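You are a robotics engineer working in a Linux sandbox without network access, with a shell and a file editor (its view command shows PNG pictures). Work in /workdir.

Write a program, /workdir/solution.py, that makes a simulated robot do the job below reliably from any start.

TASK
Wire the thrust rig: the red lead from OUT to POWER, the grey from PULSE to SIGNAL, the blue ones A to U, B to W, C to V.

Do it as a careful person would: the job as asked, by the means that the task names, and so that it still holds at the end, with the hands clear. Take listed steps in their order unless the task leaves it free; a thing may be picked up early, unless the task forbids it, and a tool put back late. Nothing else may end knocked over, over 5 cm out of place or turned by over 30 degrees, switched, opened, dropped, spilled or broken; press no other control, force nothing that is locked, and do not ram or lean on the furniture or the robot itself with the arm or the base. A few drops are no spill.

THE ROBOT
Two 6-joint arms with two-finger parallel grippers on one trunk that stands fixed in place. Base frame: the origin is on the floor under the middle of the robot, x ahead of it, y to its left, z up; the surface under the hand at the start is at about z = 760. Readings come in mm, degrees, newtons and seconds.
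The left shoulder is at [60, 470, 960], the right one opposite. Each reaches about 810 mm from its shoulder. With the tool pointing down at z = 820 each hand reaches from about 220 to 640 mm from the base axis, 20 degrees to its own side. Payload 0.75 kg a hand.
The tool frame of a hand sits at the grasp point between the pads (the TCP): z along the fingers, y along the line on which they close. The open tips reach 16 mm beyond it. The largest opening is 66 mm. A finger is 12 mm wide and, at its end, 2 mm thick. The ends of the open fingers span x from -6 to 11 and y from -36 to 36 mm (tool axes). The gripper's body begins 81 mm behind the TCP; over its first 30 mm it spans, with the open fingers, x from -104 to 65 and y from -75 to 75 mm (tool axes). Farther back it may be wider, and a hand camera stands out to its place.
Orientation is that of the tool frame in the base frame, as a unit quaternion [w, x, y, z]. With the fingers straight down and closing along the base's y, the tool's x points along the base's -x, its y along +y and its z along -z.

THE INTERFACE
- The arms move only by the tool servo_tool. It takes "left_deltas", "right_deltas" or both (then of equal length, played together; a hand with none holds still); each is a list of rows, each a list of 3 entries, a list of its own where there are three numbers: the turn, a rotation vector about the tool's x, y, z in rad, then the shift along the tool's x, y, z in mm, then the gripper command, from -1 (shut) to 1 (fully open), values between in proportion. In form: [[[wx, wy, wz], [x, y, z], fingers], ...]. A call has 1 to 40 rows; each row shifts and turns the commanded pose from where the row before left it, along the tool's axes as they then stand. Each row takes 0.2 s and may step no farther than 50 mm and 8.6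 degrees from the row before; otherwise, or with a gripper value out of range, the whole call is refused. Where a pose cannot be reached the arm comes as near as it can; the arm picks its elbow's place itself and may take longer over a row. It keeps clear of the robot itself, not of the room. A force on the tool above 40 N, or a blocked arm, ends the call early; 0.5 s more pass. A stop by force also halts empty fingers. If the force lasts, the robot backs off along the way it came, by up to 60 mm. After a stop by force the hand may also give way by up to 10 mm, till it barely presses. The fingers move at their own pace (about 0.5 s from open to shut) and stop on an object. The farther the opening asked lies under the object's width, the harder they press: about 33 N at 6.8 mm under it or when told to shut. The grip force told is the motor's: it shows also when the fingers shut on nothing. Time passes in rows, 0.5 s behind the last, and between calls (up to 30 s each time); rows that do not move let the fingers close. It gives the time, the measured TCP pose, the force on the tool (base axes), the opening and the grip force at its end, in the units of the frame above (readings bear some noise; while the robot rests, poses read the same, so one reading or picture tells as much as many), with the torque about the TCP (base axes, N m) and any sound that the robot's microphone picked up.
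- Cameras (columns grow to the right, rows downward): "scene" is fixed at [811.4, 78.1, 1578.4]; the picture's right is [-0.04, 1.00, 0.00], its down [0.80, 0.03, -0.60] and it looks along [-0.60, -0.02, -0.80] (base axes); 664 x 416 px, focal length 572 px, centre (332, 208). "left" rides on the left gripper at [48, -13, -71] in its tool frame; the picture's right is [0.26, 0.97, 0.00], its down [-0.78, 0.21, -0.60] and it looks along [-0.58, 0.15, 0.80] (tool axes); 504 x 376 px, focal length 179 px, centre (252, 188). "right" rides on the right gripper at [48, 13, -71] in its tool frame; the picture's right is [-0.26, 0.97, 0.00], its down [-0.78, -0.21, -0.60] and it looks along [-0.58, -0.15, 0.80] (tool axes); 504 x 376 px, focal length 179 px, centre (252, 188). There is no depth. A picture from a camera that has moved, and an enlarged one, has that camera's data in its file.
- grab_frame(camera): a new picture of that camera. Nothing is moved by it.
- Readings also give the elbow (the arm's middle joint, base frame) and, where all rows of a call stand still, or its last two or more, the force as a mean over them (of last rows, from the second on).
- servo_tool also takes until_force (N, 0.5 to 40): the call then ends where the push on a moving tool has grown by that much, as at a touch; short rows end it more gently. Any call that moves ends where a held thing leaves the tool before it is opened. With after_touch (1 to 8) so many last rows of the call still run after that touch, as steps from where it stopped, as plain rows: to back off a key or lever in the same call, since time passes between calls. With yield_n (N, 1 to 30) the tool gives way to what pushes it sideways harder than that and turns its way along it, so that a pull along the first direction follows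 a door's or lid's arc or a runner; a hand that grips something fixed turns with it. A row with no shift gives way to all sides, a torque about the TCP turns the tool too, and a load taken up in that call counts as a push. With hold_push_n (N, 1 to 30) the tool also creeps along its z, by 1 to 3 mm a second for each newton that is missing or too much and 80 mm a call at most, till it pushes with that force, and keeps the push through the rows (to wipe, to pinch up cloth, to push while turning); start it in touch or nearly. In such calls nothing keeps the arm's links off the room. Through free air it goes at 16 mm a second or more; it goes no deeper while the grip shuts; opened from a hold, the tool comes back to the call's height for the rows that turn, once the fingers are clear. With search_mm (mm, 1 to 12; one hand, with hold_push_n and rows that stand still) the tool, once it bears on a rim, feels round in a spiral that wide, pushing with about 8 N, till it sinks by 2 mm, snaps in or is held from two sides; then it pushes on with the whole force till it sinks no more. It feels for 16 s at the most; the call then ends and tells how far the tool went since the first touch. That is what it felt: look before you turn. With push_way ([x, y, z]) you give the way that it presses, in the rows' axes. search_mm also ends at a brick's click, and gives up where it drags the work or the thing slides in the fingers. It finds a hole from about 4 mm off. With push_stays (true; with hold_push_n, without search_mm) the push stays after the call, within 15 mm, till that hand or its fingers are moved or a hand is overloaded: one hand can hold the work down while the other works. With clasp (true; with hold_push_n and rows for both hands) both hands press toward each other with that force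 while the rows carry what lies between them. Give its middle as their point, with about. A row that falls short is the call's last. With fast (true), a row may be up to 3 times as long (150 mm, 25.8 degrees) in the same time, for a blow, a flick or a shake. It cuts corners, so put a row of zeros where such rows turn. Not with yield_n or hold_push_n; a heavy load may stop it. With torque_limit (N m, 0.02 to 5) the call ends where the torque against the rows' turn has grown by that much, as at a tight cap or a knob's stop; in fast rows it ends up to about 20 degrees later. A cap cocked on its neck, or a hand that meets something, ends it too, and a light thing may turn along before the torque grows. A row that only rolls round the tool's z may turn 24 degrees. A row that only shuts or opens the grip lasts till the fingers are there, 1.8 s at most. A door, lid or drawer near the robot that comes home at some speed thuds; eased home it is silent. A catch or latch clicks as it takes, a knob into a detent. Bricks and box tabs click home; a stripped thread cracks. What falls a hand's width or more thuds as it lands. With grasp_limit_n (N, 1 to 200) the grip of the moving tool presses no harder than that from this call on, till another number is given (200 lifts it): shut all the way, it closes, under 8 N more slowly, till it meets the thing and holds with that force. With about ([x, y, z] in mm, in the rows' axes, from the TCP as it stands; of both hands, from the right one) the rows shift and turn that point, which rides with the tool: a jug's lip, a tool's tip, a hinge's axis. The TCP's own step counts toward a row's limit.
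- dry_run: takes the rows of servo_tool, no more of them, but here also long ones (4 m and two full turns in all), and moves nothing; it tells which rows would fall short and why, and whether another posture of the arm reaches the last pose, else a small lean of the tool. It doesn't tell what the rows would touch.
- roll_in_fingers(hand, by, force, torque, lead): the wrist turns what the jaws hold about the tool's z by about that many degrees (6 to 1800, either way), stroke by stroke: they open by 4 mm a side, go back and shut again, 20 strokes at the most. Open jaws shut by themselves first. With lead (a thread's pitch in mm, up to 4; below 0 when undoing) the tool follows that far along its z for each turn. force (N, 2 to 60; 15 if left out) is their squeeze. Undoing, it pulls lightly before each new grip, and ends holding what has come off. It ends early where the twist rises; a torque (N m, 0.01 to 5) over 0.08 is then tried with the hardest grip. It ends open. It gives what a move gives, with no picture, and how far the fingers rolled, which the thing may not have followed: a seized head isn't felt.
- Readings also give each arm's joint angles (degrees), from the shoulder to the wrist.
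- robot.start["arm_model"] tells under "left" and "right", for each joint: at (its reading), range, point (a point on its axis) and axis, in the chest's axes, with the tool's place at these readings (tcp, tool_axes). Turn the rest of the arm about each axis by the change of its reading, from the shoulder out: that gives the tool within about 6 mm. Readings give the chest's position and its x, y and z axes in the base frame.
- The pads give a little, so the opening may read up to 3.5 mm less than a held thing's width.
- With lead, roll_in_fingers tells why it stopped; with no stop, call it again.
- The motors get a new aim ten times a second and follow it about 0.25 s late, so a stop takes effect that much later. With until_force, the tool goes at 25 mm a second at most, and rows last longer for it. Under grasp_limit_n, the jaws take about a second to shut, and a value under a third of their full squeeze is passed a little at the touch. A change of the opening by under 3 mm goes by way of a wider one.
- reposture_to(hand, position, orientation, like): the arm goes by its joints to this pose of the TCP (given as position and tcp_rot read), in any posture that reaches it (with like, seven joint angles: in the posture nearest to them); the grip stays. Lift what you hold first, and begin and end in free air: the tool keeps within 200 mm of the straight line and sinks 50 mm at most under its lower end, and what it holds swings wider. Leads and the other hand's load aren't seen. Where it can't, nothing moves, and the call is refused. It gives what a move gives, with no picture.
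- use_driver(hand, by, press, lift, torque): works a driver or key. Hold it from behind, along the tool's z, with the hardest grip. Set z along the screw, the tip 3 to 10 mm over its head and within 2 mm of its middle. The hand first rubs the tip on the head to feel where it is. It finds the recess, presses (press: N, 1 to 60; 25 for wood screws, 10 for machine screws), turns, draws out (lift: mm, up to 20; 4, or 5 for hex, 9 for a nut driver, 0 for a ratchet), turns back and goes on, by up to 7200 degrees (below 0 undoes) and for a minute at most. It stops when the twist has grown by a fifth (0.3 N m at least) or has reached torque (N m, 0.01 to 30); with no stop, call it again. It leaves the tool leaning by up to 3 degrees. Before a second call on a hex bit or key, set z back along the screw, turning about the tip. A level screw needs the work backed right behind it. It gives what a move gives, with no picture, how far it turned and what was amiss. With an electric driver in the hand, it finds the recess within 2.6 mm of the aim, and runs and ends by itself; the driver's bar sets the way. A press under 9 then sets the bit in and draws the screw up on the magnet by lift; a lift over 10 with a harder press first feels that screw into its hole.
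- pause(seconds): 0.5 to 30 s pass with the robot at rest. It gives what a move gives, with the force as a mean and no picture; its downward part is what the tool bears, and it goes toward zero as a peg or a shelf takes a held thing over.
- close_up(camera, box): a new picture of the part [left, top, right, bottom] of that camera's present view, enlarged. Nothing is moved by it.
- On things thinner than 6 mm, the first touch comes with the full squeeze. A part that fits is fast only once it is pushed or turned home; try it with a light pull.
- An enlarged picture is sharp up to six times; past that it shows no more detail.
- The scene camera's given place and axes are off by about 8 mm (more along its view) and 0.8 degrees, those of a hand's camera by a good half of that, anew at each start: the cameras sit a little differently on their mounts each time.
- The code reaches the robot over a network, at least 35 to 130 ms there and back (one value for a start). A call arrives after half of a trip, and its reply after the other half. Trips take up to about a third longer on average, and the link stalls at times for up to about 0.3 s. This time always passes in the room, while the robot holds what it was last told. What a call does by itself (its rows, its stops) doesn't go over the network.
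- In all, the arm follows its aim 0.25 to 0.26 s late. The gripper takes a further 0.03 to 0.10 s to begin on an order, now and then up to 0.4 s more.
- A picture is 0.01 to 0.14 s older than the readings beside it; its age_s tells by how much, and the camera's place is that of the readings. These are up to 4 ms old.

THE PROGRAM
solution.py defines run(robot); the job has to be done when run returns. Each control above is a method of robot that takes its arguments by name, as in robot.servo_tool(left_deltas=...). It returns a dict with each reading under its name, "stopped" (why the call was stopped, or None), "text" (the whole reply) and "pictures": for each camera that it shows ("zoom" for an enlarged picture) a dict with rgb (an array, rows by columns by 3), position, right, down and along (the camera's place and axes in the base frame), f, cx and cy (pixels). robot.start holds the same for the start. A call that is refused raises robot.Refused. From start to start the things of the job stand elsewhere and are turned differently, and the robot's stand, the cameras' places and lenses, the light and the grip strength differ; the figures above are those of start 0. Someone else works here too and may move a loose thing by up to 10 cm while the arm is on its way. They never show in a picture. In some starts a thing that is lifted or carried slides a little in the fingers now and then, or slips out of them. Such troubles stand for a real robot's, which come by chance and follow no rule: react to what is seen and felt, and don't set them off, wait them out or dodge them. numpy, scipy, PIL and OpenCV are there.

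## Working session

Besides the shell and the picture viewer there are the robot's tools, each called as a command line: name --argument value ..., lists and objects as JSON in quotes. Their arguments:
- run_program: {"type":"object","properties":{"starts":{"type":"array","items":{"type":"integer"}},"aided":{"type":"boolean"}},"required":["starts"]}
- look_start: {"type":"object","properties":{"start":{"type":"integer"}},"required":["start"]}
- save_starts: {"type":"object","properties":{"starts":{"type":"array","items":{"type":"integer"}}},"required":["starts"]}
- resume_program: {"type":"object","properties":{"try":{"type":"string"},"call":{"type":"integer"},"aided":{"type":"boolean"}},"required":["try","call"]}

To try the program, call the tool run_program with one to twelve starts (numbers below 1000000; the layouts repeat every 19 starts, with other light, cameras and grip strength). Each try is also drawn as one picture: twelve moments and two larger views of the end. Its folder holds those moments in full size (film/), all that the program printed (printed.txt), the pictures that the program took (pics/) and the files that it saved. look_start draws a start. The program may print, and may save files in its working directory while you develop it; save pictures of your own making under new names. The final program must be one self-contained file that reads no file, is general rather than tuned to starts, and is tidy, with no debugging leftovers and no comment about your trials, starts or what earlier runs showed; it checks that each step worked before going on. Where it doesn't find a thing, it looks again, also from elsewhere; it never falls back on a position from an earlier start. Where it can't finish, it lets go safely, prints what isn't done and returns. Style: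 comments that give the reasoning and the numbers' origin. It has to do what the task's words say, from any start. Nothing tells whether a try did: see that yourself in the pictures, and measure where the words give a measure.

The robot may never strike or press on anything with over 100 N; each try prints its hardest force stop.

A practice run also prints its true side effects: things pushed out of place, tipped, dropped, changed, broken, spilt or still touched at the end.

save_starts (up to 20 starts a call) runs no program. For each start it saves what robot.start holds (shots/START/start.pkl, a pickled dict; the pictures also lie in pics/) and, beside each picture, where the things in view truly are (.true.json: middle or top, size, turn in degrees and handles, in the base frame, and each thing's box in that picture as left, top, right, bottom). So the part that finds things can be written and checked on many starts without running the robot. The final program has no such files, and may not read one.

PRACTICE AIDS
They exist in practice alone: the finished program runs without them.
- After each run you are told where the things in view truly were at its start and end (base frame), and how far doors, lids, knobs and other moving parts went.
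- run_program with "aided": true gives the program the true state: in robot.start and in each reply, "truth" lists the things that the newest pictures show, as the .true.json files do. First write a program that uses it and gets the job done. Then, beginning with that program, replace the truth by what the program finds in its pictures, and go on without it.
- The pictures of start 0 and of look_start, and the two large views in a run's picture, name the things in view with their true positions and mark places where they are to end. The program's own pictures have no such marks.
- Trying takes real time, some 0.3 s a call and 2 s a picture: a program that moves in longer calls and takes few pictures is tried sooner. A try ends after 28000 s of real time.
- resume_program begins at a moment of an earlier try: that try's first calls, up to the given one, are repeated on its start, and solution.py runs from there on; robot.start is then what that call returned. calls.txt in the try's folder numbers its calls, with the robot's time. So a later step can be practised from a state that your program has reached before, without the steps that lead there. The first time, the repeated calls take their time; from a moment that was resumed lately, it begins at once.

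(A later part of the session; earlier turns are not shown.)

```bash
cd /workdir; cat src/80_job.py
```

```text
# ---------------------------------------------------------------------------------------------------
# The job
# ---------------------------------------------------------------------------------------------------

CABLE_WIDTH = (0.5, 4.5)  # a cable reads 1.1 to 2.7


class Job:
    def __init__(self, robot):
        self.body = Body(robot)
        self.arms = self.body.arms
        self.rig = Rig(self.arms)
        self.room = Room(self.rig)
        self.tried = []  # where the fingers have been since the last success
        self.laid = collections.Counter()  # how often a lead has been brought to each lane
        self.pushed = collections.Counter()  # how often each socket's plug has been pressed in again
        self.unheard = set()  # sockets in which a plug may have stuck without a snap
        self.proud = []  # plugs that are in, but not home
        self.last_trouble = None

    # ----- getting about

    def travel(self, goals, rest=2):
        """Empty hands to their goals, raising the shoulder on the way by as much as the room needs."""
        paths, share = {}, np.linspace(0, 1, 9)[:, None]
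        for arm, goal in goals.items():
            for raised in (0, 3, 6, 10, 15, 22):
                path = arm.q + share * (goal - arm.q) - np.sqrt(4 * share * (1 - share)) * np.eye(6)[1] * raised * DEG
                poses = [arm.pose(q) for q in path]
                gaps = np.array([self.room.clearance(*pose, max(arm.width, arm.opening)) for pose in poses])
                heights = np.array([pose[0][2] for pose in poses]) - self.rig.table
                if (gaps[1:-1].min() >= min(25, gaps[0], gaps[-1])
                        and heights[1:-1].min() >= min(heights[0] + 15, heights[-1] + 15, 100)):
                    break
            paths[arm] = path[1:] if raised else goal
        self.body.move(paths, 45.0, rest)

    def go_alone(self, arm, goal):
        """One hand to its goal, the other out of the way beside its own shoulder."""
        other = self.body.other(arm)
        self.travel({arm: goal, other: self.parked(other)})

    def parked(self, arm):
        return arm.solve([270, arm.sign * 420, 980], hand_axes(0, 10 * DEG))

    # ----- calibration

    def gaze(self, arm, target, azimuth, elevation, distance, roll):
        """Angles at which the camera sees the target just clear of the fingertips (degrees given)."""
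        direction = turn(UP * azimuth * DEG) @ [np.cos(elevation * DEG), 0, -np.sin(elevation * DEG)]
        tool = turn(direction * roll * DEG) @ hand_axes(azimuth * DEG, (73 - elevation) * DEG)
        return arm.solve(target - direction * distance - tool @ arm.eye()[0], tool)

    def find_rig(self):
        blind = list(self.arms)
        for x, y, z, yaw, pitch in ((300, 170, 930, 10, 45), (270, 130, 950, 0, 55), (340, 210, 940, 25, 42),
                                    (250, 220, 920, 20, 55), (330, 130, 960, 0, 38)):
            self.body.move({arm: arm.reach([x, arm.sign * y, z], hand_axes(-arm.sign * yaw * DEG, pitch * DEG))
                            for arm in blind}, rest=2)
            for arm in list(blind):
                view = self.body.look(arm)
                pixels = spot_rings(view)
                log(0, "first", arm.side, len(pixels))  # DBG
                if pixels:
                    self.rig.sightings.append((view, pixels, 1.0))
                    blind.remove(arm)
            if not blind:
                return self.rig.fit(8)
        raise Trouble("the row of sockets is not to be seen")

    def calibrate(self, arm):
        """The readings are degrees off, so each arm is calibrated on the rings: from far and from many
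        sides, then in the postures of plugging in. Last the camera finds its own fingertips."""
        rig, body = self.rig, self.body
        for k, (along, azimuth, elevation, distance, roll) in enumerate((
                (130, 0, 38, 240, 0), (190, 35, 38, 220, 0), (200, -5, 38, 180, 25), (150, -50, 40, 200, -10),
                (0, -40, 35, 230, 10), (20, -15, 50, 190, -20))):
            target = rig.world([0, arm.sign * along, 0])
            q = self.gaze(arm, target, arm.sign * azimuth, elevation, distance, arm.sign * roll)
            if q is not None:
                self.go_alone(arm, q)
                tcp, tool = arm.pose()
                rings = np.array([rig.socket(name) for name in SOCKETS])
                rays = unit(np.vstack([rings, target]) - tcp - tool @ arm.eye()[0])
                facing = (rays[:-1] @ rig.axes[:, 0] > 0.4) & (rays[:-1] @ rays[-1] > 0.8)
                rig.sight(body.look(arm, np.vstack([rings[facing], target]), 16), 16 if k < 4 else 8)
        for name in ("A", "POWER", "PULSE", "OUT") if arm.sign > 0 else ("B", "C", "U", "W"):
            tools = [hand_axes(0, 25 * DEG, -arm.sign * roll * DEG) for roll in (0, 10, 20, 30)]
            postures = [arm.solve(rig.socket(name) + rig.axes @ [-40, 0, 25] - tool @ PAD, tool) for tool in tools]
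            for q in sorted((q for q in postures if q is not None), key=lambda q: -min(q[2], 72 * DEG))[:1]:
                self.go_alone(arm, q)
                rig.sight(body.look(arm, rig.socket(name), 25), 6, [name])
        self.go_alone(arm, arm.reach(rig.world([-130, arm.sign * 350, 90]), hand_axes(-arm.sign * 20 * DEG, 0)))
        for opening in (66, 40):
            body.grip(arm, opening)
            tcp, tool = arm.pose()
            view = body.look(arm, [tcp + tool @ [6, side * opening / 2, 14] for side in (-1, 1)], 10)
            corners = finger_corners(view)
            if corners:
                rig.sightings.append((view, corners, 0.7))
                rig.fit()
        log(0, "calibrated", rig.state, arm.errors[18:21], np.array(rig.misses) * 200)  # DBG

    # ----- looking over the table

    def vantage(self, arm, ahead, aside, slant):
        """Angles that put the camera high over the table, its picture's long side along the row. The fingers
        mostly hide 11 degrees of the half that is used; where they hide more, it looks that much farther out."""
        _, below, ahead_of_lens = (FINGER_CORNER - arm.eye()[0]) @ arm.eye()[1]
        slant += 1.5 * max(0, np.arctan2(-below, ahead_of_lens) - 11 * DEG)
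        down = np.array([np.cos(slant), 0, np.sin(slant)])
        along = np.array([np.sin(slant), 0, -np.cos(slant)])
        tool = np.column_stack([[0, 1, 0], down, along]) @ arm.eye()[1].T
        wanted = self.rig.world([ahead, arm.sign * aside, 285 - SOCKET_HEIGHT])
        easy = np.array([330, arm.sign * 350, wanted[2]])
        for place in np.linspace(wanted, easy, 15):
            q = arm.solve(place - tool @ arm.eye()[0], tool)
            if q is not None:
                return q
        raise Trouble("the %s camera cannot be put over the table" % arm.side)

    def survey(self, offset=0.0):
        """Both hands look down from several places. Most cables run along the row, so their heights come from
        views at different distances from it; the last is for what hangs over the table's edge. offset moves
        all of them, for a second opinion."""
        views = []
        for arm in self.arms:
            arm.opening = 6.0  # nearly shut, the fingers hide least
        places = (-50, 200, 21), (-120, 380, 40), (-230, 310, 38), (-265, 135, 58), (-110, 150, 18)
        for ahead, aside, slant in places:
            self.travel({arm: self.vantage(arm, ahead - offset / 2 - 12 * arm.sign, aside + offset,
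                                           (slant + 2 * arm.sign) * DEG) for arm in self.arms})
            views += [self.body.look_ahead(arm) for arm in self.arms]
        keep("survey", views=views, filled=sorted(self.room.filled))  # DBG
        keep("end", rig=self.rig.state, errors={a.side: a.errors for a in self.arms})  # DBG
        survey = Survey(self.rig, views, self.room.filled | self.unheard)
        log(0, "SURVEY m%.0f rss%d" % (survey.margin, __import__("resource").getrusage(0).ru_maxrss / 1e3), " ".join("%s%s(%d,%d,%.1f|%d s%.2f L%d/%d)" % (p.colour[0], p.socket or "", *(self.rig.local(p.middle) + [0, 0, 35]), p.heading / DEG, p.support, path_lengths(p.cable)[-1], p.bends) for p in survey.plugs))  # DBG
        return survey

    # ----- taking and laying down

    def hover(self, arm, grasp):
        self.tried.append(grasp.pad)
        arm.opening = grasp.opening
        self.go_alone(arm, arm.reach(*grasp.pose(HOVER)))

    def descend(self, arm, grasp, plug):
        """Open fingers round a plug. It is looked at twice on the way, which shows whether it is still there
        and, from the two heights, exactly where."""
        self.hover(arm, grasp)
        masks, seen = {}, plug
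        for above in (16.0, 0.0):
            view = self.body.look(arm, seen.at(-15), 28)
            masks[view] = behind_fingers(view, 1.5)
            seen = fit_plug(plug, list(masks), [3, 3, 1, 3, 3, 8], (4, 3, 2, 1.5, 1, 1),
                            lambda view, points: pixel_values(masks[view], view.project(points)) > 0)
            keep("hover", v=view, g=plug, f=seen)  # DBG
            log(1, "hover", seen.middle - plug.middle, seen.middle[2] - self.rig.table, seen.axes[2, :2] / DEG, seen.support)  # DBG
            if above and not plug.socket and end_for_end(view, seen):  # from lower down the body hides its far end
                raise Trouble("the %s plug lies the other way round" % plug.colour)
            if seen.support < 0.35:  # gone, or in shade too deep for an outline
                if likeness(view.sample([plug.at(np.arange(-30.0, -2))]), plug.colour).mean() < 0.4:
                    raise Trouble("the %s plug is not where it was" % plug.colour)
                seen = plug
            there = grasp.moved(plug.middle, np.r_[seen.middle[:2], plug.middle[2]], wrap(seen.heading - plug.heading))
            self.body.slide(arm, [there.pose(above)], 12 if above else 5, free=bool(above))
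        log(1, "down", (arm.pose()[0] - there.pose()[0]) @ there.frame)  # DBG
        return there, seen

    def take_cable(self, arm, grasp, plug):
        """Pinch a plug's cable, if a look from above shows that it is still there."""
        self.hover(arm, grasp)
        view = self.body.look(arm, grasp.pad, 35)
        cable = np.vstack([end.cable for end in ends(plug)])
        piece = cable[np.linalg.norm(cable - grasp.pad, axis=1) < 30]
        shifts = np.array(list(itertools.product(np.arange(-4, 4.1), np.arange(-4, 4.1), [0])))
        shares = likeness(view.sample(piece + shifts[:, None]), plug.colour).mean(1)
        keep("hover", v=view, pts=piece)  # DBG
        log(1, "cable seen", shares.max(), shares ** 4 @ shifts / (shares ** 4).sum())  # DBG
        if shares.max() < 0.5:
            raise Trouble("the %s cable is not where it was" % plug.colour)
        grasp = grasp.moved(np.zeros(3), np.average(shifts, 0, shares ** 4), 0.0)
        self.body.slide(arm, [grasp.pose(12)], 14)
        self.body.slide(arm, [grasp.pose(-2)], 5, free=False)  # so that the fingertips rest on the table
        log(1, "down", (arm.pose()[0] - grasp.pose()[0]) @ grasp.frame)  # DBG
        self.body.grip(arm, 0)
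        log(0, "cable width", arm.width)  # DBG
        if not CABLE_WIDTH[0] < arm.width < CABLE_WIDTH[1]:
            width = arm.width
            self.let_go(arm, max(grasp.opening, width + 6), grasp.frame[:, 2])
            raise Trouble("the fingers closed to %.1f mm, which is not one cable" % width)

    def let_go(self, arm, opening, up):
        """Open just enough, and leave the way the fingers came."""
        self.body.grip(arm, opening)
        tcp, tool = arm.pose()
        path = [arm.solve(tcp + up * height, tool) for height in (20, 45)]
        if any(q is None or np.abs(q - arm.q).max() > 60 * DEG for q in path):  # the wrist is at its limit, so it stays
            path = arm.q + np.r_[np.linalg.solve(arm.jacobian(arm.q)[:3, :3], 45 * up), 0, 0, 0]
        self.body.move({arm: path}, 12)

    def take(self, arm, grasp, plug):
        """Grasp a plug; returns its pose in the tool frame."""
        grasp, seen = self.descend(arm, grasp, plug)
        self.body.grip(arm, 0)
        log(0, "width", arm.width)  # DBG
        if not HELD_WIDTH[0] < arm.width < HELD_WIDTH[1]:
            width = arm.width
            keep("held", v=self.body.look(arm, seen.middle, 30), g=seen, f=None)  # DBG
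            self.let_go(arm, max(grasp.opening, width + 6), grasp.frame[:, 2])
            raise Trouble("the fingers closed to %.1f mm, which is not a plug held squarely" % width)
        # Closing centres the plug between the pads and squares it to them; its other three freedoms stay.
        tcp, tool = arm.pose()
        pin = unit(tool.T @ seen.axes[:, 0] * [1, 0, 1])
        middle = tool.T @ (seen.middle - tcp) * [1, 0, 1]
        axes = np.column_stack([pin, [0, 1, 0], np.cross(pin, [0, 1, 0])])
        held = Plug(plug.colour, middle + pin * BODY_LENGTH / 2, axes)
        if not plug.socket and box_distance(self.rig.local(seen.tip), BOXES) < -1:  # left half in one
            self.body.slide(arm, [(tcp - 16 * self.rig.axes[:, 0], tool)], 4)
        return held

    def carry(self, arm, up, tcp, tool):
        """Lift a plug, bring it well away from the boxes, and over to a pose at the same height. A cable that
        is pushed curls up, so a plug that has to go backwards is mostly turned before it travels."""
        start, axes = arm.pose()
        high = start + up * max(10, self.rig.table + 60 - (start + axes @ PAD)[2])
        here, there = self.rig.local([high + axes @ PAD, tcp + tool @ PAD])
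        away = high - self.rig.axes[:, 0] * max(0, 55 + here[0])
        forwards = ramp(unit(there - here) @ -axes[:, 0], -0.3, 0.6)
        turned = arm.pose(arm.q + (0.7 - 0.45 * forwards) * (arm.reach(tcp, tool) - arm.q))[1]
        midway = here + (0.2 + 0.45 * forwards) * (there - here)
        midway[0] = min(midway[0], 0.85 * here[0], there[0])
        poses, last = [(start + up * 10, axes), (high, axes)], arm.q
        for pose in (away, axes), (self.rig.world(midway) - turned @ PAD, turned):
            q = arm.solve(*pose)
            if q is not None and abs(q[5] - last[5]) < np.pi:  # else it lies past the end of the wrist's range
                poses, last = poses + [pose], q
        self.body.slide(arm, poses + [(tcp, tool)], 18)

    def shift(self, plug, arm, grasp, there):
        self.take(arm, grasp, plug)
        self.carry(arm, grasp.frame[:, 2], *there.pose(HOVER))
        self.body.slide(arm, [there.pose(14)], 14)
        self.body.slide(arm, [there.pose()], 6, free=False)
        self.let_go(arm, 22, UP)

    def drag(self, plug, arm, grasp, there):
        self.take_cable(arm, grasp, plug)
        self.body.slide(arm, [(tcp, grasp.pose()[1]) for tcp in np.linspace(grasp.pose(8)[0], there.pose(4)[0], 5)], 12)
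        self.let_go(arm, 14, grasp.frame[:, 2])

    def move_lead(self, plug, arm, grasp, path):
        self.take_cable(arm, grasp, plug)
        self.body.move({arm: path[:-1]}, 16.0)
        self.body.move({arm: path[-1]}, 10.0, free=False)
        self.let_go(arm, 16, UP)

    # ----- plugging in

    def plug_in(self, plug, name, arm, grasp, roll):
        log(0, "PLUG", name, self.rig.local(plug.middle)[:2], "cost", grasp.cost, arm.side, "pitch", round(grasp.pitch / DEG), "open", grasp.opening, "pad", ((grasp.pad - plug.place) @ grasp.frame)[::2], "lean", round(grasp.frame[2, 1] / DEG), "roll", round(roll / DEG))  # DBG
        insertion = Insertion(self.body, self.rig, arm, self.take(arm, grasp, plug), name, roll)
        # No farther from the boxes than the plug lay, or its cable would sweep over what lies in front.
        before = np.clip(self.rig.local(plug.middle)[0] + 10, -70, -40)
        self.carry(arm, grasp.frame[:, 2], *insertion.lined_up([before, 0, 25]))
        self.body.slide(arm, [insertion.lined_up([-32, 0, 18])], 14)
        self.unheard.add(name)
        insertion.run()
        self.unheard.remove(name)
        self.room.filled.add(name)
        self.tried.clear()
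        self.let_go(arm, 21, insertion.axes[:, 2])

    def push_home(self, planner, plug):
        """Press in again a plug that stands out of its socket. It snaps only if it was far out."""
        name = plug.socket
        self.pushed[name] += 1
        self.room.filled.remove(name)  # it is no obstacle to its own grasp
        lies = roll_about(plug, self.rig.axes[:, 0])  # fingers that are not square to it would close on its edges
        ways = [(cost + 25 * (wrap(4 * (roll - lies)) / 4) ** 2, roll, arm)
                for arm in self.arms for cost, roll, _ in planner.seats(arm, name, 20 * DEG)]
        self.room.filled.add(name)
        if not ways:
            raise Trouble("the plug in %s cannot be got at" % name)
        _, roll, arm = min(ways, key=lambda way: way[0])
        log(0, "PUSH", name, self.rig.local(plug.place)[0], arm.side, round(roll / DEG))  # DBG
        frame, self.body.heard = along_frame(self.rig.axes[:, 0], roll), ""
        held = self.take(arm, Grasp(plug.middle - 2 * frame[:, 2], frame, 20 * DEG, 24, 0), plug)
        insertion = Insertion(self.body, self.rig, arm, held, name, roll)
        try:
            insertion.push(insertion.tip()[1:], PRESS_FORCES[:self.pushed[name]])
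            if insertion.snapped():
                self.unheard.discard(name)
        finally:
            self.let_go(arm, 21, frame[:, 2])

    # ----- deciding

    def begin_lead(self, planner, lead, patient):
        """Bring one of the loose leads to its lane, or, once they all lie well, put this one's first end in."""
        dispatcher = Dispatcher(planner, LEADS[LEADS.index(lead):], self.laid)
        move = dispatcher.next_to_move()
        if move is not None:
            log(0, "TOW" if len(move[3]) == 6 else "LAY", move[0][0], self.rig.local(move[2].pad)[:2], "cost", move[2].cost, move[1].side, "pitch", round(move[2].pitch / DEG))  # DBG
            self.move_lead(dispatcher.roles[move[0]], *move[1:])
            self.laid[dispatcher.lanes[move[0]]] += 1
            return self.tried.clear()
        if lead not in dispatcher.roles:
            raise Trouble("no loose lead for %s and %s is to be seen" % lead)
        _, plug, name = dispatcher.first_end(dispatcher.roles[lead], lead)
        log(1, "first end", _)  # DBG
        self.work_on(planner, plug, name, patient)

    def work_on(self, planner, plug, name, patient):
        """Put a plug in, or first bring it to where it can be grasped well."""
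        cost, *way = planner.direct(plug, name)
        if cost > 4:
            shift, drag = (plan(plug, self.room.filled, name) for plan in (planner.shift, planner.drag))
            log(0, "HARD", name, self.rig.local(plug.middle), cost, shift[0], drag[0], *[self.rig.local(g.pad) for w in (shift, drag) for g in w[2:] if g])  # DBG
            if min(shift[0], drag[0]) + (2 if patient else 6) < cost:
                return self.shift(plug, *shift[1:]) if shift[0] < drag[0] else self.drag(plug, *drag[1:])
        if cost == np.inf:
            raise Trouble("the plug for %s cannot be got at" % name)
        self.plug_in(plug, name, *way)

    def fetch_end(self, planner, first, name):
        """A lead's second plug is out of sight, so pull at its cable from where that was last seen."""
        cable = first.cable[::-1]
        way = unit(cable[0] - resample(cable, 12.0))
        plug = lying_plug(first.colour, cable[0] + 20 * way, np.arctan2(way[1], way[0]))
        plug.cable, plug.mate, plug.traced = cable, first, True
        cost, *way = planner.drag(plug, self.room.filled, name)
        log(0, "FETCH", name, self.rig.local(plug.middle), cost)  # DBG
        if cost > 12:
            raise Trouble("the plug for %s is not to be seen" % name)
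        self.drag(plug, *way)

    def step(self, planner, lead, patient, troubles):
        """One thing towards this lead, after so many troubles in a row. A survey that leaves something open
        is first repeated."""
        colour = SOCKETS[lead[0]][0]
        plugs = [plug for plug in planner.survey.plugs if plug.colour == colour]
        if not troubles and len(plugs) < PLUG_COUNT[colour]:
            raise Trouble("a %s plug is not to be seen" % colour)
        if not self.room.filled & set(lead):
            return self.begin_lead(planner, lead, patient)
        name = lead[lead[0] in self.room.filled]
        first = next((plug for plug in plugs if plug.socket in lead), None)
        # The other end is the one that the cable leads to, or else the loose plug that has no loose mate.
        loose = [plug for plug in plugs if not plug.socket]
        single = [plug for plug in loose if not (plug.traced and plug.mate in loose)]
        if first is not None and len(plugs) < PLUG_COUNT[colour]:  # a single one may belong to the hidden plug
            left_over = CABLE_LENGTH - path_lengths(first.cable)[-1]
            single = [plug for plug in single if plug.traced or path_lengths(plug.cable)[-1] < left_over + 60]
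        if len(single) != 1 and first is not None and first.mate in loose and (first.traced or troubles):
            single = [first.mate]
        if not single and first is not None and troubles > 1:
            return self.fetch_end(planner, first, name)
        if len(single) != 1:
            raise Trouble("it is not clear which plug is meant for %s" % name)
        self.work_on(planner, single[0], name, patient)

    def recount(self, survey):
        """Strike off a socket whose plug is gone, and note the plugs that are not home."""
        seated = {plug.socket: plug for plug in survey.plugs if plug.socket}
        for name in self.room.filled - set(seated):
            if any(self.rig.measure_ring(view, name, 3) is not None for view in survey.views):
                log(0, "LOST", name)  # DBG
                self.room.filled.remove(name)
        self.room.filled |= set(seated)
        self.unheard &= set(seated)
        self.proud = [plug for name, plug in seated.items() if name in self.unheard or self.stands_out(plug)]

    def stands_out(self, plug):
        """A gap is seen to 1 mm, seldom 3, and a skew, which lifts one edge, to 1 degree, seldom 3. So more is
        allowed of a plug that has been pressed in again."""
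        gap, skew = -self.rig.local(plug.place)[0], np.linalg.norm(cross(plug.axes[:, 0], self.rig.axes[:, 0]))
        return gap > 3.8 if self.pushed[plug.socket] else gap > 2.6 or skew > 3.2 * DEG

    def unwired(self):
        return [lead for lead in LEADS if not self.room.filled >= set(lead)]

    def free_hands(self):
        """After trouble: lay down what is still held, in the middle of the free strip, and lift the hand."""
        for arm in (arm for arm in self.arms if arm.opening == 0):
            tcp, tool = arm.pose()
            x, _, z = self.rig.local(tcp + tool @ PAD)
            with contextlib.suppress(Trouble):
                if arm.width > CABLE_WIDTH[0] and z > 16 - SOCKET_HEIGHT:
                    back = tcp - self.rig.axes[:, 0] * (x + 90)
                    self.body.slide(arm, [(back, tool), (back - UP * (z + SOCKET_HEIGHT - 16), tool)], 10, free=False)
            with contextlib.suppress(Trouble):
                self.let_go(arm, 22, UP)

    def wire(self):
        self.find_rig()
        for arm in self.arms:
            try:
                self.calibrate(arm)
            except Stopped:  # what it has seen so far is kept, so the second round is planned more exactly
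                self.calibrate(arm)
        self.go_through_leads()
        if len(self.unwired()) == 1:  # it may be easier now that the others are out of the way
            self.tried.clear()
            self.go_through_leads()

    def go_through_leads(self):
        """A lead is given up after six troubles in a row, or after many more steps than a plug ever needs."""
        troubles, steps, given_up = 0, collections.Counter(), []
        while len(given_up) < 2:
            steps[len(self.room.filled)] += 1
            if troubles > 5 or steps[len(self.room.filled)] > (13 if self.room.filled else 20):
                given_up += [lead for lead in self.unwired() if lead not in given_up][:1] or [None]
                troubles = steps[len(self.room.filled)] = 0
                log(0, "GIVEN UP", given_up)  # DBG
            try:
                planner = Planner(self.room, self.survey(25 * (troubles % 3)), self.tried)
                self.recount(planner.survey)
                proud = [plug for plug in self.proud if self.pushed[plug.socket] < 3]
                leads = [lead for lead in self.unwired() if lead not in given_up]
                if proud:
                    self.push_home(planner, proud[0])
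                elif leads:
                    self.step(planner, leads[0], not self.room.filled or steps[len(self.room.filled)] < 5, troubles)
                else:
                    break
                troubles = 0
            except (Trouble, ValueError, IndexError) as trouble:  # the latter two: a fit that found no data
                log(0, "TROUBLE", trouble if isinstance(trouble, Trouble) else "EXC " + __import__("traceback").format_exc())  # DBG
                troubles, self.last_trouble = troubles + 1, trouble
                self.free_hands()


def run(robot):
    job = Job(robot)
    try:
        job.wire()
    except Trouble as trouble:
        job.last_trouble = trouble
    with contextlib.suppress(Trouble):
        job.travel({arm: job.parked(arm) for arm in job.arms})
    if job.unwired():
        print("Not wired: %s. Last trouble: %s." % (", ".join(map(" to ".join, job.unwired())), job.last_trouble))
    for plug in job.proud:
        print("The plug in %s is not fully home." % plug.socket)
    if not job.unwired() and not job.proud:
        print("All five leads are wired.")
```

```bash
cd /workdir; grep -nE "SURVEY|TROUBLE|PLUG|HARD|FETCH|TOW|LAY" runs/033_start246/log.txt | cut -c1-420 | head -60
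```

```text
61:0 [82 93s] SURVEY m126 rss317 r(-23,347,6.5|89 s0.78 L311/23) r(-63,347,6.5|89 s0.77 L311/23) g(-124,290,6.5|87 s0.79 L312/29) g(-164,292,6.5|87 s0.78 L312/29) b(-39,-190,6.5|66 s0.78 L312/31) b(-50,-1,6.5|108 s0.73 L312/29) b(-76,-174,6.5|69 s0.71 L312/31) b(-88,-13,6.5|108 s0.59 L312/29) b(-156,-110,6.5|88 s0.56 L313/33) b(-116,-110,6.5|88 s0.54 L313/33)
63:0 [82 93s] LAY PULSE [-153.17  126.33] cost 0.00 left pitch 0
82:0 [119 155s] SURVEY m127 rss336 r(-23,347,6.5|89 s0.75 L310/26) r(-63,347,6.5|89 s0.71 L310/26) b(-39,-190,6.5|66 s0.71 L313/36) b(-50,0,6.5|108 s0.70 L312/34) b(-76,-174,6.5|69 s0.67 L313/36) b(-88,-13,6.5|108 s0.59 L312/34) b(-156,-109,6.5|88 s0.52 L314/31) b(-116,-110,6.5|88 s0.50 L314/31)
84:0 [119 155s] TOW C [-128.09 -329.41] cost 0.00 right pitch 0
103:0 [155 200s] SURVEY m404 rss338 r(-23,347,6.5|89 s0.78 L311/24) r(-63,347,6.5|89 s0.73 L311/24) g(-87,336,6.5|-90 s0.77 L198/0) b(-50,0,6.5|107 s0.69 L312/35) b(-89,-299,6.5|94 s0.62 L311/27) b(-37,-295,5.9|94 s0.58 L311/27) b(-88,-13,6.5|108 s0.58 L312/35) b(-156,-110,6.5|89 s0.57 L312/33) b(-116,-110,6.5|89 s0.57 L312/33)
105:0 [155 200s] TOW B [-141.2  -275.86] cost 0.00 right pitch 0
124:0 [191 244s] SURVEY m145 rss339 r(-23,347,6.5|89 s0.79 L311/24) r(-63,347,6.5|89 s0.70 L311/24) g(-87,336,6.5|-90 s0.71 L214/0) b(-107,-277,6.5|90 s0.74 L312/25) b(-89,-299,6.5|94 s0.72 L311/27) b(-50,0,6.5|107 s0.69 L312/29) b(-172,-278,6.5|90 s0.67 L312/25) b(-37,-295,5.3|94 s0.62 L311/27) b(-88,-13,6.5|108 s0.60 L312/29)
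126:0 [191 244s] TOW A [ -27.54 -163.88] cost 1.08 right pitch -14
145:0 [227 293s] SURVEY m147 rss343 r(-23,347,6.5|89 s0.79 L311/27) r(-63,347,6.5|89 s0.69 L311/27) b(-107,-277,6.5|90 s0.74 L312/28) b(-89,-299,6.5|94 s0.70 L312/29) b(-172,-278,6.5|90 s0.66 L312/28) b(-114,-50,6.1|60 s0.64 L312/22) b(-71,-85,6.5|62 s0.63 L312/22) b(-38,-295,5.6|94 s0.62 L312/29)
147:0 [227 293s] TOW OUT [-43.95 183.44] cost 0.00 left pitch 0
166:0 [263 343s] SURVEY m145 rss344 r(-44,173,6.5|76 s0.69 L310/30) r(-99,188,6.5|78 s0.63 L310/30) g(-87,336,6.5|-91 s0.71 L187/0) b(-107,-277,6.5|90 s0.67 L313/24) b(-172,-277,6.5|90 s0.64 L313/24) b(-89,-299,6.5|94 s0.63 L311/29) b(-115,-50,6.5|60 s0.62 L312/24) b(-37,-295,6.0|94 s0.59 L311/29) b(-71,-85,6.5|62 s0.58 L312/24)
168:0 [263 343s] PLUG OUT [-99.48 188.6 ] cost 0.00 left pitch 20 open 26 pad [-13.  -2.] lean 0 roll 0
209:0 [314 415s] SURVEY m149 rss346 rOUT(-12,245,36.7|0 s0.64 L310/31) r(-38,182,6.5|-7 s0.83 L310/31) b(-107,-277,6.5|90 s0.71 L311/22) b(-89,-299,6.5|94 s0.70 L311/30) b(-114,-50,6.2|60 s0.68 L312/23) b(-172,-278,6.5|90 s0.66 L311/22) b(-71,-85,6.5|62 s0.64 L312/23) b(-37,-295,6.1|94 s0.58 L311/30)
210:0 [314 415s] PLUG POWER [-38.5  182.88] cost 0.00 left pitch 20 open 26 pad [-13.  -2.] lean 0 roll 0
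251:0 [365 482s] SURVEY m147 rss363 rOUT(-12,244,36.9|-1 s0.63 L311/20) rPOWER(-12,83,35.8|0 s0.72 L311/20) b(-89,-299,6.5|94 s0.72 L311/28) b(-107,-277,6.5|90 s0.71 L312/26) b(-114,-50,6.1|60 s0.65 L312/20) b(-71,-85,6.5|62 s0.64 L312/20) b(-38,-295,6.3|94 s0.58 L311/28) b(-172,-278,6.5|90 s0.57 L312/26)
252:0 [365 482s] TROUBLE a grey plug is not to be seen
263:0 [390 505s] SURVEY m147 rss365 rOUT(-12,244,36.8|0 s0.64 L311/16) rPOWER(-12,84,35.6|0 s0.80 L311/16) b(-107,-277,6.5|90 s0.80 L312/29) b(-89,-299,6.5|94 s0.73 L311/28) b(-71,-85,6.5|62 s0.66 L312/21) b(-172,-278,6.5|90 s0.66 L312/29) b(-114,-50,6.0|60 s0.63 L312/21) b(-37,-295,5.9|94 s0.55 L311/28)
264:0 [390 505s] TROUBLE no loose lead for PULSE and SIGNAL is to be seen
275:0 [415 527s] SURVEY m145 rss366 rOUT(-13,244,37.4|0 s0.69 L310/22) rPOWER(-13,84,35.1|0 s0.75 L310/22) b(-107,-277,6.5|89 s0.78 L312/24) b(-89,-299,6.5|94 s0.70 L311/31) b(-172,-278,6.5|91 s0.67 L312/24) b(-38,-295,6.1|95 s0.63 L311/31) b(-71,-85,6.5|62 s0.62 L312/23) b(-115,-51,6.5|60 s0.62 L312/23)
276:0 [415 527s] TROUBLE no loose lead for PULSE and SIGNAL is to be seen
287:0 [440 549s] SURVEY m145 rss383 rOUT(-12,244,36.6|0 s0.64 L311/20) rPOWER(-12,84,35.8|0 s0.72 L311/20) g(-87,331,6.5|-88 s0.34 L183/0) b(-107,-277,6.5|90 s0.75 L312/27) b(-89,-299,6.5|94 s0.70 L311/29) b(-115,-50,6.1|60 s0.66 L312/24) b(-172,-278,6.5|90 s0.64 L312/27) b(-71,-85,6.5|61 s0.63 L312/24) b(-37,-295,5.8|94 s0.60 L311/29)
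289:0 [440 549s] TOW PULSE [-115.91  496.19] cost 0.00 left pitch 0
308:0 [476 592s] SURVEY m145 rss387 rOUT(-12,245,36.6|0 s0.64 L311/18) rPOWER(-12,84,35.4|0 s0.70 L311/18) b(-107,-277,6.5|90 s0.75 L311/28) b(-89,-299,6.5|94 s0.72 L312/28) b(-172,-278,6.5|90 s0.67 L311/28) b(-114,-50,6.1|60 s0.66 L312/24) b(-37,-294,5.5|93 s0.65 L312/28) b(-71,-85,6.5|62 s0.62 L312/24)
309:0 [476 592s] TROUBLE a grey plug is not to be seen
320:0 [501 613s] SURVEY m144 rss387 rOUT(-12,244,36.7|0 s0.60 L311/14) rPOWER(-12,84,35.4|0 s0.79 L311/14) b(-107,-277,6.5|90 s0.76 L311/26) b(-172,-278,6.5|90 s0.72 L311/26) b(-89,-299,6.5|94 s0.70 L312/31) b(-71,-85,6.5|62 s0.68 L312/21) b(-114,-51,6.5|60 s0.61 L312/21) b(-38,-295,6.5|95 s0.61 L312/31)
321:0 [501 613s] TROUBLE no loose lead for PULSE and SIGNAL is to be seen
332:0 [526 634s] SURVEY m146 rss388 rOUT(-13,244,37.6|0 s0.74 L309/23) rPOWER(-13,84,35.3|0 s0.72 L309/23) b(-107,-277,6.5|89 s0.71 L311/28) b(-38,-295,6.5|94 s0.70 L311/35) b(-89,-299,6.5|93 s0.68 L311/35) b(-172,-278,6.5|90 s0.60 L311/28) b(-71,-85,6.5|62 s0.59 L312/23) b(-115,-51,6.5|60 s0.58 L312/23)
333:0 [526 634s] TROUBLE no loose lead for PULSE and SIGNAL is to be seen
344:0 [551 654s] SURVEY m147 rss405 rOUT(-12,245,36.7|0 s0.62 L311/19) rPOWER(-12,84,35.7|0 s0.71 L311/19) b(-107,-277,6.5|90 s0.75 L311/23) b(-89,-299,6.5|94 s0.72 L311/29) b(-114,-50,6.0|60 s0.70 L312/25) b(-71,-85,6.5|62 s0.65 L312/25) b(-172,-278,6.5|90 s0.61 L311/23) b(-37,-295,6.0|94 s0.56 L311/29)
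345:0 [551 654s] TROUBLE no loose lead for PULSE and SIGNAL is to be seen
356:0 [576 678s] SURVEY m148 rss421 rOUT(-12,244,36.6|0 s0.61 L311/22) rPOWER(-12,83,35.3|0 s0.79 L311/22) b(-107,-277,6.5|90 s0.79 L312/24) b(-71,-85,6.5|62 s0.70 L312/25) b(-115,-50,5.8|60 s0.68 L312/25) b(-89,-299,6.5|94 s0.68 L311/29) b(-172,-278,6.5|90 s0.65 L312/24) b(-38,-295,6.0|94 s0.62 L311/29)
357:0 [576 678s] TROUBLE no loose lead for PULSE and SIGNAL is to be seen
368:0 [601 700s] SURVEY m148 rss438 rOUT(-13,244,37.4|0 s0.70 L310/19) rPOWER(-12,84,35.1|0 s0.71 L310/19) g(-171,373,6.5|-74 s0.79 L113/0) b(-107,-277,6.5|90 s0.70 L311/24) b(-38,-295,6.5|94 s0.68 L311/36) b(-89,-299,6.5|93 s0.67 L311/36) b(-71,-85,6.5|62 s0.65 L312/23) b(-172,-278,6.5|90 s0.59 L311/24) b(-114,-51,6.5|60 s0.56 L312/23)
370:0 [601 700s] PLUG PULSE [-171.9   373.26] cost 0.00 left pitch 20 open 26 pad [-13.  -2.] lean 0 roll 0
410:0 [651 762s] SURVEY m146 rss438 rOUT(-12,245,36.8|0 s0.66 L311/26) rPOWER(-12,84,35.8|0 s0.73 L311/26) gPULSE(-12,155,37.5|1 s0.73 L252/0) b(-89,-299,6.5|94 s0.74 L312/30) b(-107,-277,6.5|90 s0.70 L312/24) b(-114,-50,6.0|60 s0.65 L313/23) b(-172,-278,6.5|90 s0.65 L312/24) b(-71,-85,6.5|62 s0.60 L313/23) b(-37,-295,5.9|94 s0.59 L312/30)
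411:0 [651 762s] TROUBLE a grey plug is not to be seen
422:0 [676 786s] SURVEY m148 rss438 rOUT(-12,244,36.8|0 s0.60 L310/29) rPOWER(-13,84,35.6|0 s0.81 L310/29) gPULSE(-12,154,37.5|1 s0.67 L308/0) b(-107,-277,6.5|90 s0.72 L311/25) b(-89,-299,6.5|94 s0.68 L311/35) b(-114,-50,6.2|60 s0.64 L312/25) b(-71,-85,6.5|62 s0.62 L312/25) b(-38,-295,6.5|95 s0.59 L311/35) b(-172,-278,6.5|90 s0.58 L311/25)
423:0 [676 786s] TROUBLE it is not clear which plug is meant for SIGNAL
434:0 [701 809s] SURVEY m146 rss438 rOUT(-13,244,37.4|0 s0.76 L309/29) rPOWER(-12,84,35.3|0 s0.75 L309/29) gPULSE(-12,154,37.6|1 s0.72 L301/0) b(-107,-277,6.5|89 s0.74 L311/24) b(-89,-299,6.5|93 s0.70 L311/26) b(-38,-294,5.6|95 s0.69 L311/26) b(-172,-278,6.5|90 s0.68 L311/24) b(-71,-85,6.5|62 s0.64 L312/23) b(-115,-51,6.5|60 s0.61 L312/23)
435:0 [701 809s] FETCH SIGNAL [-93.78 347.07 -25.51] 3.35
454:0 [736 850s] SURVEY m148 rss438 rOUT(-12,245,36.7|0 s0.63 L311/32) rPOWER(-12,84,35.7|0 s0.72 L311/32) gPULSE(-12,155,37.4|0 s0.68 L305/0) b(-107,-277,6.5|90 s0.77 L311/23) b(-89,-299,6.5|94 s0.69 L311/35) b(-114,-50,6.1|60 s0.66 L312/22) b(-71,-85,6.5|61 s0.62 L312/22) b(-37,-295,5.5|94 s0.60 L311/35) b(-172,-278,6.5|90 s0.56 L311/23)
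455:0 [736 850s] TROUBLE a grey plug is not to be seen
466:0 [761 874s] SURVEY m147 rss438 rOUT(-12,244,37.1|0 s0.63 L311/16) rPOWER(-12,84,35.4|0 s0.78 L311/16) gPULSE(-12,155,37.6|1 s0.73 L310/0) b(-107,-277,6.5|90 s0.83 L311/27) b(-114,-50,5.9|60 s0.68 L312/23) b(-71,-85,6.5|62 s0.68 L312/23) b(-89,-299,6.5|94 s0.67 L311/29) b(-38,-295,5.8|95 s0.65 L311/29) b(-172,-278,6.5|90 s0.63 L311/27)
467:0 [761 874s] TROUBLE it is not clear which plug is meant for SIGNAL
478:0 [786 896s] SURVEY m146 rss438 rOUT(-13,244,37.6|0 s0.66 L310/24) rPOWER(-12,84,34.9|0 s0.75 L310/24) gPULSE(-12,154,37.5|1 s0.73 L285/0) b(-107,-277,6.5|90 s0.80 L312/24) b(-89,-299,6.5|93 s0.71 L311/30) b(-172,-278,6.5|91 s0.66 L312/24) b(-38,-295,6.1|94 s0.65 L311/30) b(-114,-51,6.4|60 s0.63 L312/25) b(-71,-85,6.5|62 s0.61 L312/25)
479:0 [786 896s] FETCH SIGNAL [-66.83 311.08 -28.98] 3.40
498:0 [821 938s] SURVEY m149 rss438 rOUT(-12,245,36.6|0 s0.67 L311/27) rPOWER(-12,84,35.7|0 s0.74 L311/27) gPULSE(-12,155,37.1|1 s0.69 L313/40) g(-100,309,6.5|50 s0.68 L313/40) b(-107,-277,6.5|90 s0.71 L312/27) b(-114,-50,6.0|60 s0.70 L312/26) b(-89,-299,6.5|94 s0.68 L311/31) b(-172,-278,6.5|90 s0.64 L312/27) b(-71,-85,6.5|62 s0.63 L312/26) b(-38,-295,6.3|95 s0.54 L311/31)
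499:0 [821 938s] PLUG SIGNAL [-100.02  309.27] cost 0.00 left pitch 20 open 26 pad [-13.  -2.] lean 0 roll -14
539:0 [871 1010s] SURVEY m146 rss438 rOUT(-12,244,36.7|0 s0.61 L311/38) rPOWER(-12,84,35.6|0 s0.75 L311/38) gPULSE(-12,154,37.2|1 s0.66 L312/49) gSIGNAL(-13,42,35.9|0 s0.66 L312/49) b(-172,-278,6.5|90 s0.72 L312/25) b(-107,-277,6.5|90 s0.71 L312/25) b(-89,-299,6.5|94 s0.68 L311/32) b(-114,-50,6.2|60 s0.68 L312/22) b(-38,-294,5.7|94 s0.65 L311/32) b(-71,-85,6.5|62 s0.65 L312/22)
541:0 [871 1010s] PLUG A [-114.88  -50.86] cost 0.43 right pitch 20 open 26 pad [-13.  -2.] lean 1 roll 21
583:0 [924 1088s] SURVEY m150 rss438 rOUT(-12,244,36.4|0 s0.65 L311/30) rPOWER(-12,84,36.1|0 s0.73 L311/30) gPULSE(-12,154,37.0|1 s0.67 L312/51) gSIGNAL(-13,42,36.3|0 s0.62 L312/51) bA(-13,0,36.4|0 s0.68 L312/28) b(-107,-277,6.5|90 s0.74 L311/26) b(-57,-79,7.0|-20 s0.73 L312/28) b(-89,-299,6.5|94 s0.70 L313/31) b(-172,-277,6.5|90 s0.67 L311/26) b(-37,-295,5.7|94 s0.62 L313/31)
584:0 [924 1088s] PLUG U [-57.38 -79.93] cost 0.86 right pitch 14 open 26 pad [-13.  -2.] lean 7 roll 0
630:0 [983 1170s] SURVEY m148 rss438 rOUT(-12,244,36.9|0 s0.70 L310/38) rPOWER(-12,84,35.5|0 s0.74 L310/38) gPULSE(-12,154,37.7|1 s0.68 L312/51) gSIGNAL(-12,41,35.8|0 s0.63 L312/51) bA(-13,0,35.9|0 s0.68 L312/20) bU(-13,-151,35.2|1 s0.79 L312/20) b(-107,-277,6.5|90 s0.75 L311/25) b(-89,-299,6.5|94 s0.66 L311/34) b(-172,-278,6.5|90 s0.60 L311/25) b(-37,-295,6.3|94 s0.59 L311/34)
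632:0 [983 1170s] PLUG B [-172.29 -278.33] cost 0.00 right pitch 20 open 26 pad [-13.  -2.] lean 0 roll 14
673:0 [1035 1250s] SURVEY m143 rss438 rOUT(-12,244,36.7|0 s0.65 L311/30) rPOWER(-12,84,35.7|0 s0.73 L311/30) gPULSE(-12,154,37.3|1 s0.69 L312/46) gSIGNAL(-12,41,36.1|0 s0.61 L312/46) bA(-13,0,36.0|0 s0.69 L312/21) bB(-12,-41,36.6|1 s0.65 L314/26) bU(-13,-151,35.4|1 s0.76 L312/21) b(-37,-294,5.7|94 s0.64 L312/27) b(-83,-234,6.5|-57 s0.65 L314/26) b(-89,-299,6.5|94 s0.63 L312/27)
674:0 [1035 1250s] PLUG W [ -83.62 -234.08] cost 0.00 right pitch 20 open 26 pad [-13.  -2.] lean 0 roll 0
714:0 [1085 1315s] SURVEY m283 rss438 rOUT(-12,244,36.7|1 s0.68 L310/35) rPOWER(-13,84,35.7|0 s0.69 L310/35) gPULSE(-12,154,37.4|1 s0.70 L312/49) gSIGNAL(-12,42,36.1|0 s0.59 L312/49) bA(-13,0,36.1|0 s0.62 L312/23) bB(-12,-42,36.6|1 s0.63 L312/17) bU(-13,-151,34.6|0 s0.77 L312/23) bW(-13,-239,35.3|0 s0.80 L312/17) b(-89,-299,6.5|93 s0.62 L311/29) b(-37,-295,6.1|94 s0.58 L311/29)
716:0 [1085 1315s] TOW C [ -55.49 -457.02] cost 0.00 right pitch 0
735:0 [1121 1361s] SURVEY m283 rss438 rOUT(-12,244,36.7|0 s0.63 L311/35) rPOWER(-12,84,35.7|0 s0.73 L311/35) gPULSE(-12,154,37.2|1 s0.67 L311/45) gSIGNAL(-13,41,36.1|0 s0.64 L311/45) bA(-13,0,35.9|0 s0.68 L312/17) bB(-12,-41,36.3|1 s0.64 L312/19) bU(-13,-151,34.9|0 s0.77 L312/17) bW(-13,-239,35.7|0 s0.75 L312/19) b(-102,-308,6.5|53 s0.76 L312/24) b(-58,-342,5.8|54 s0.72 L312/24)
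737:0 [1121 1361s] PLUG C [-102.87 -308.26] cost 0.00 right pitch 20 open 26 pad [-13.  -2.] lean 0 roll 0
```

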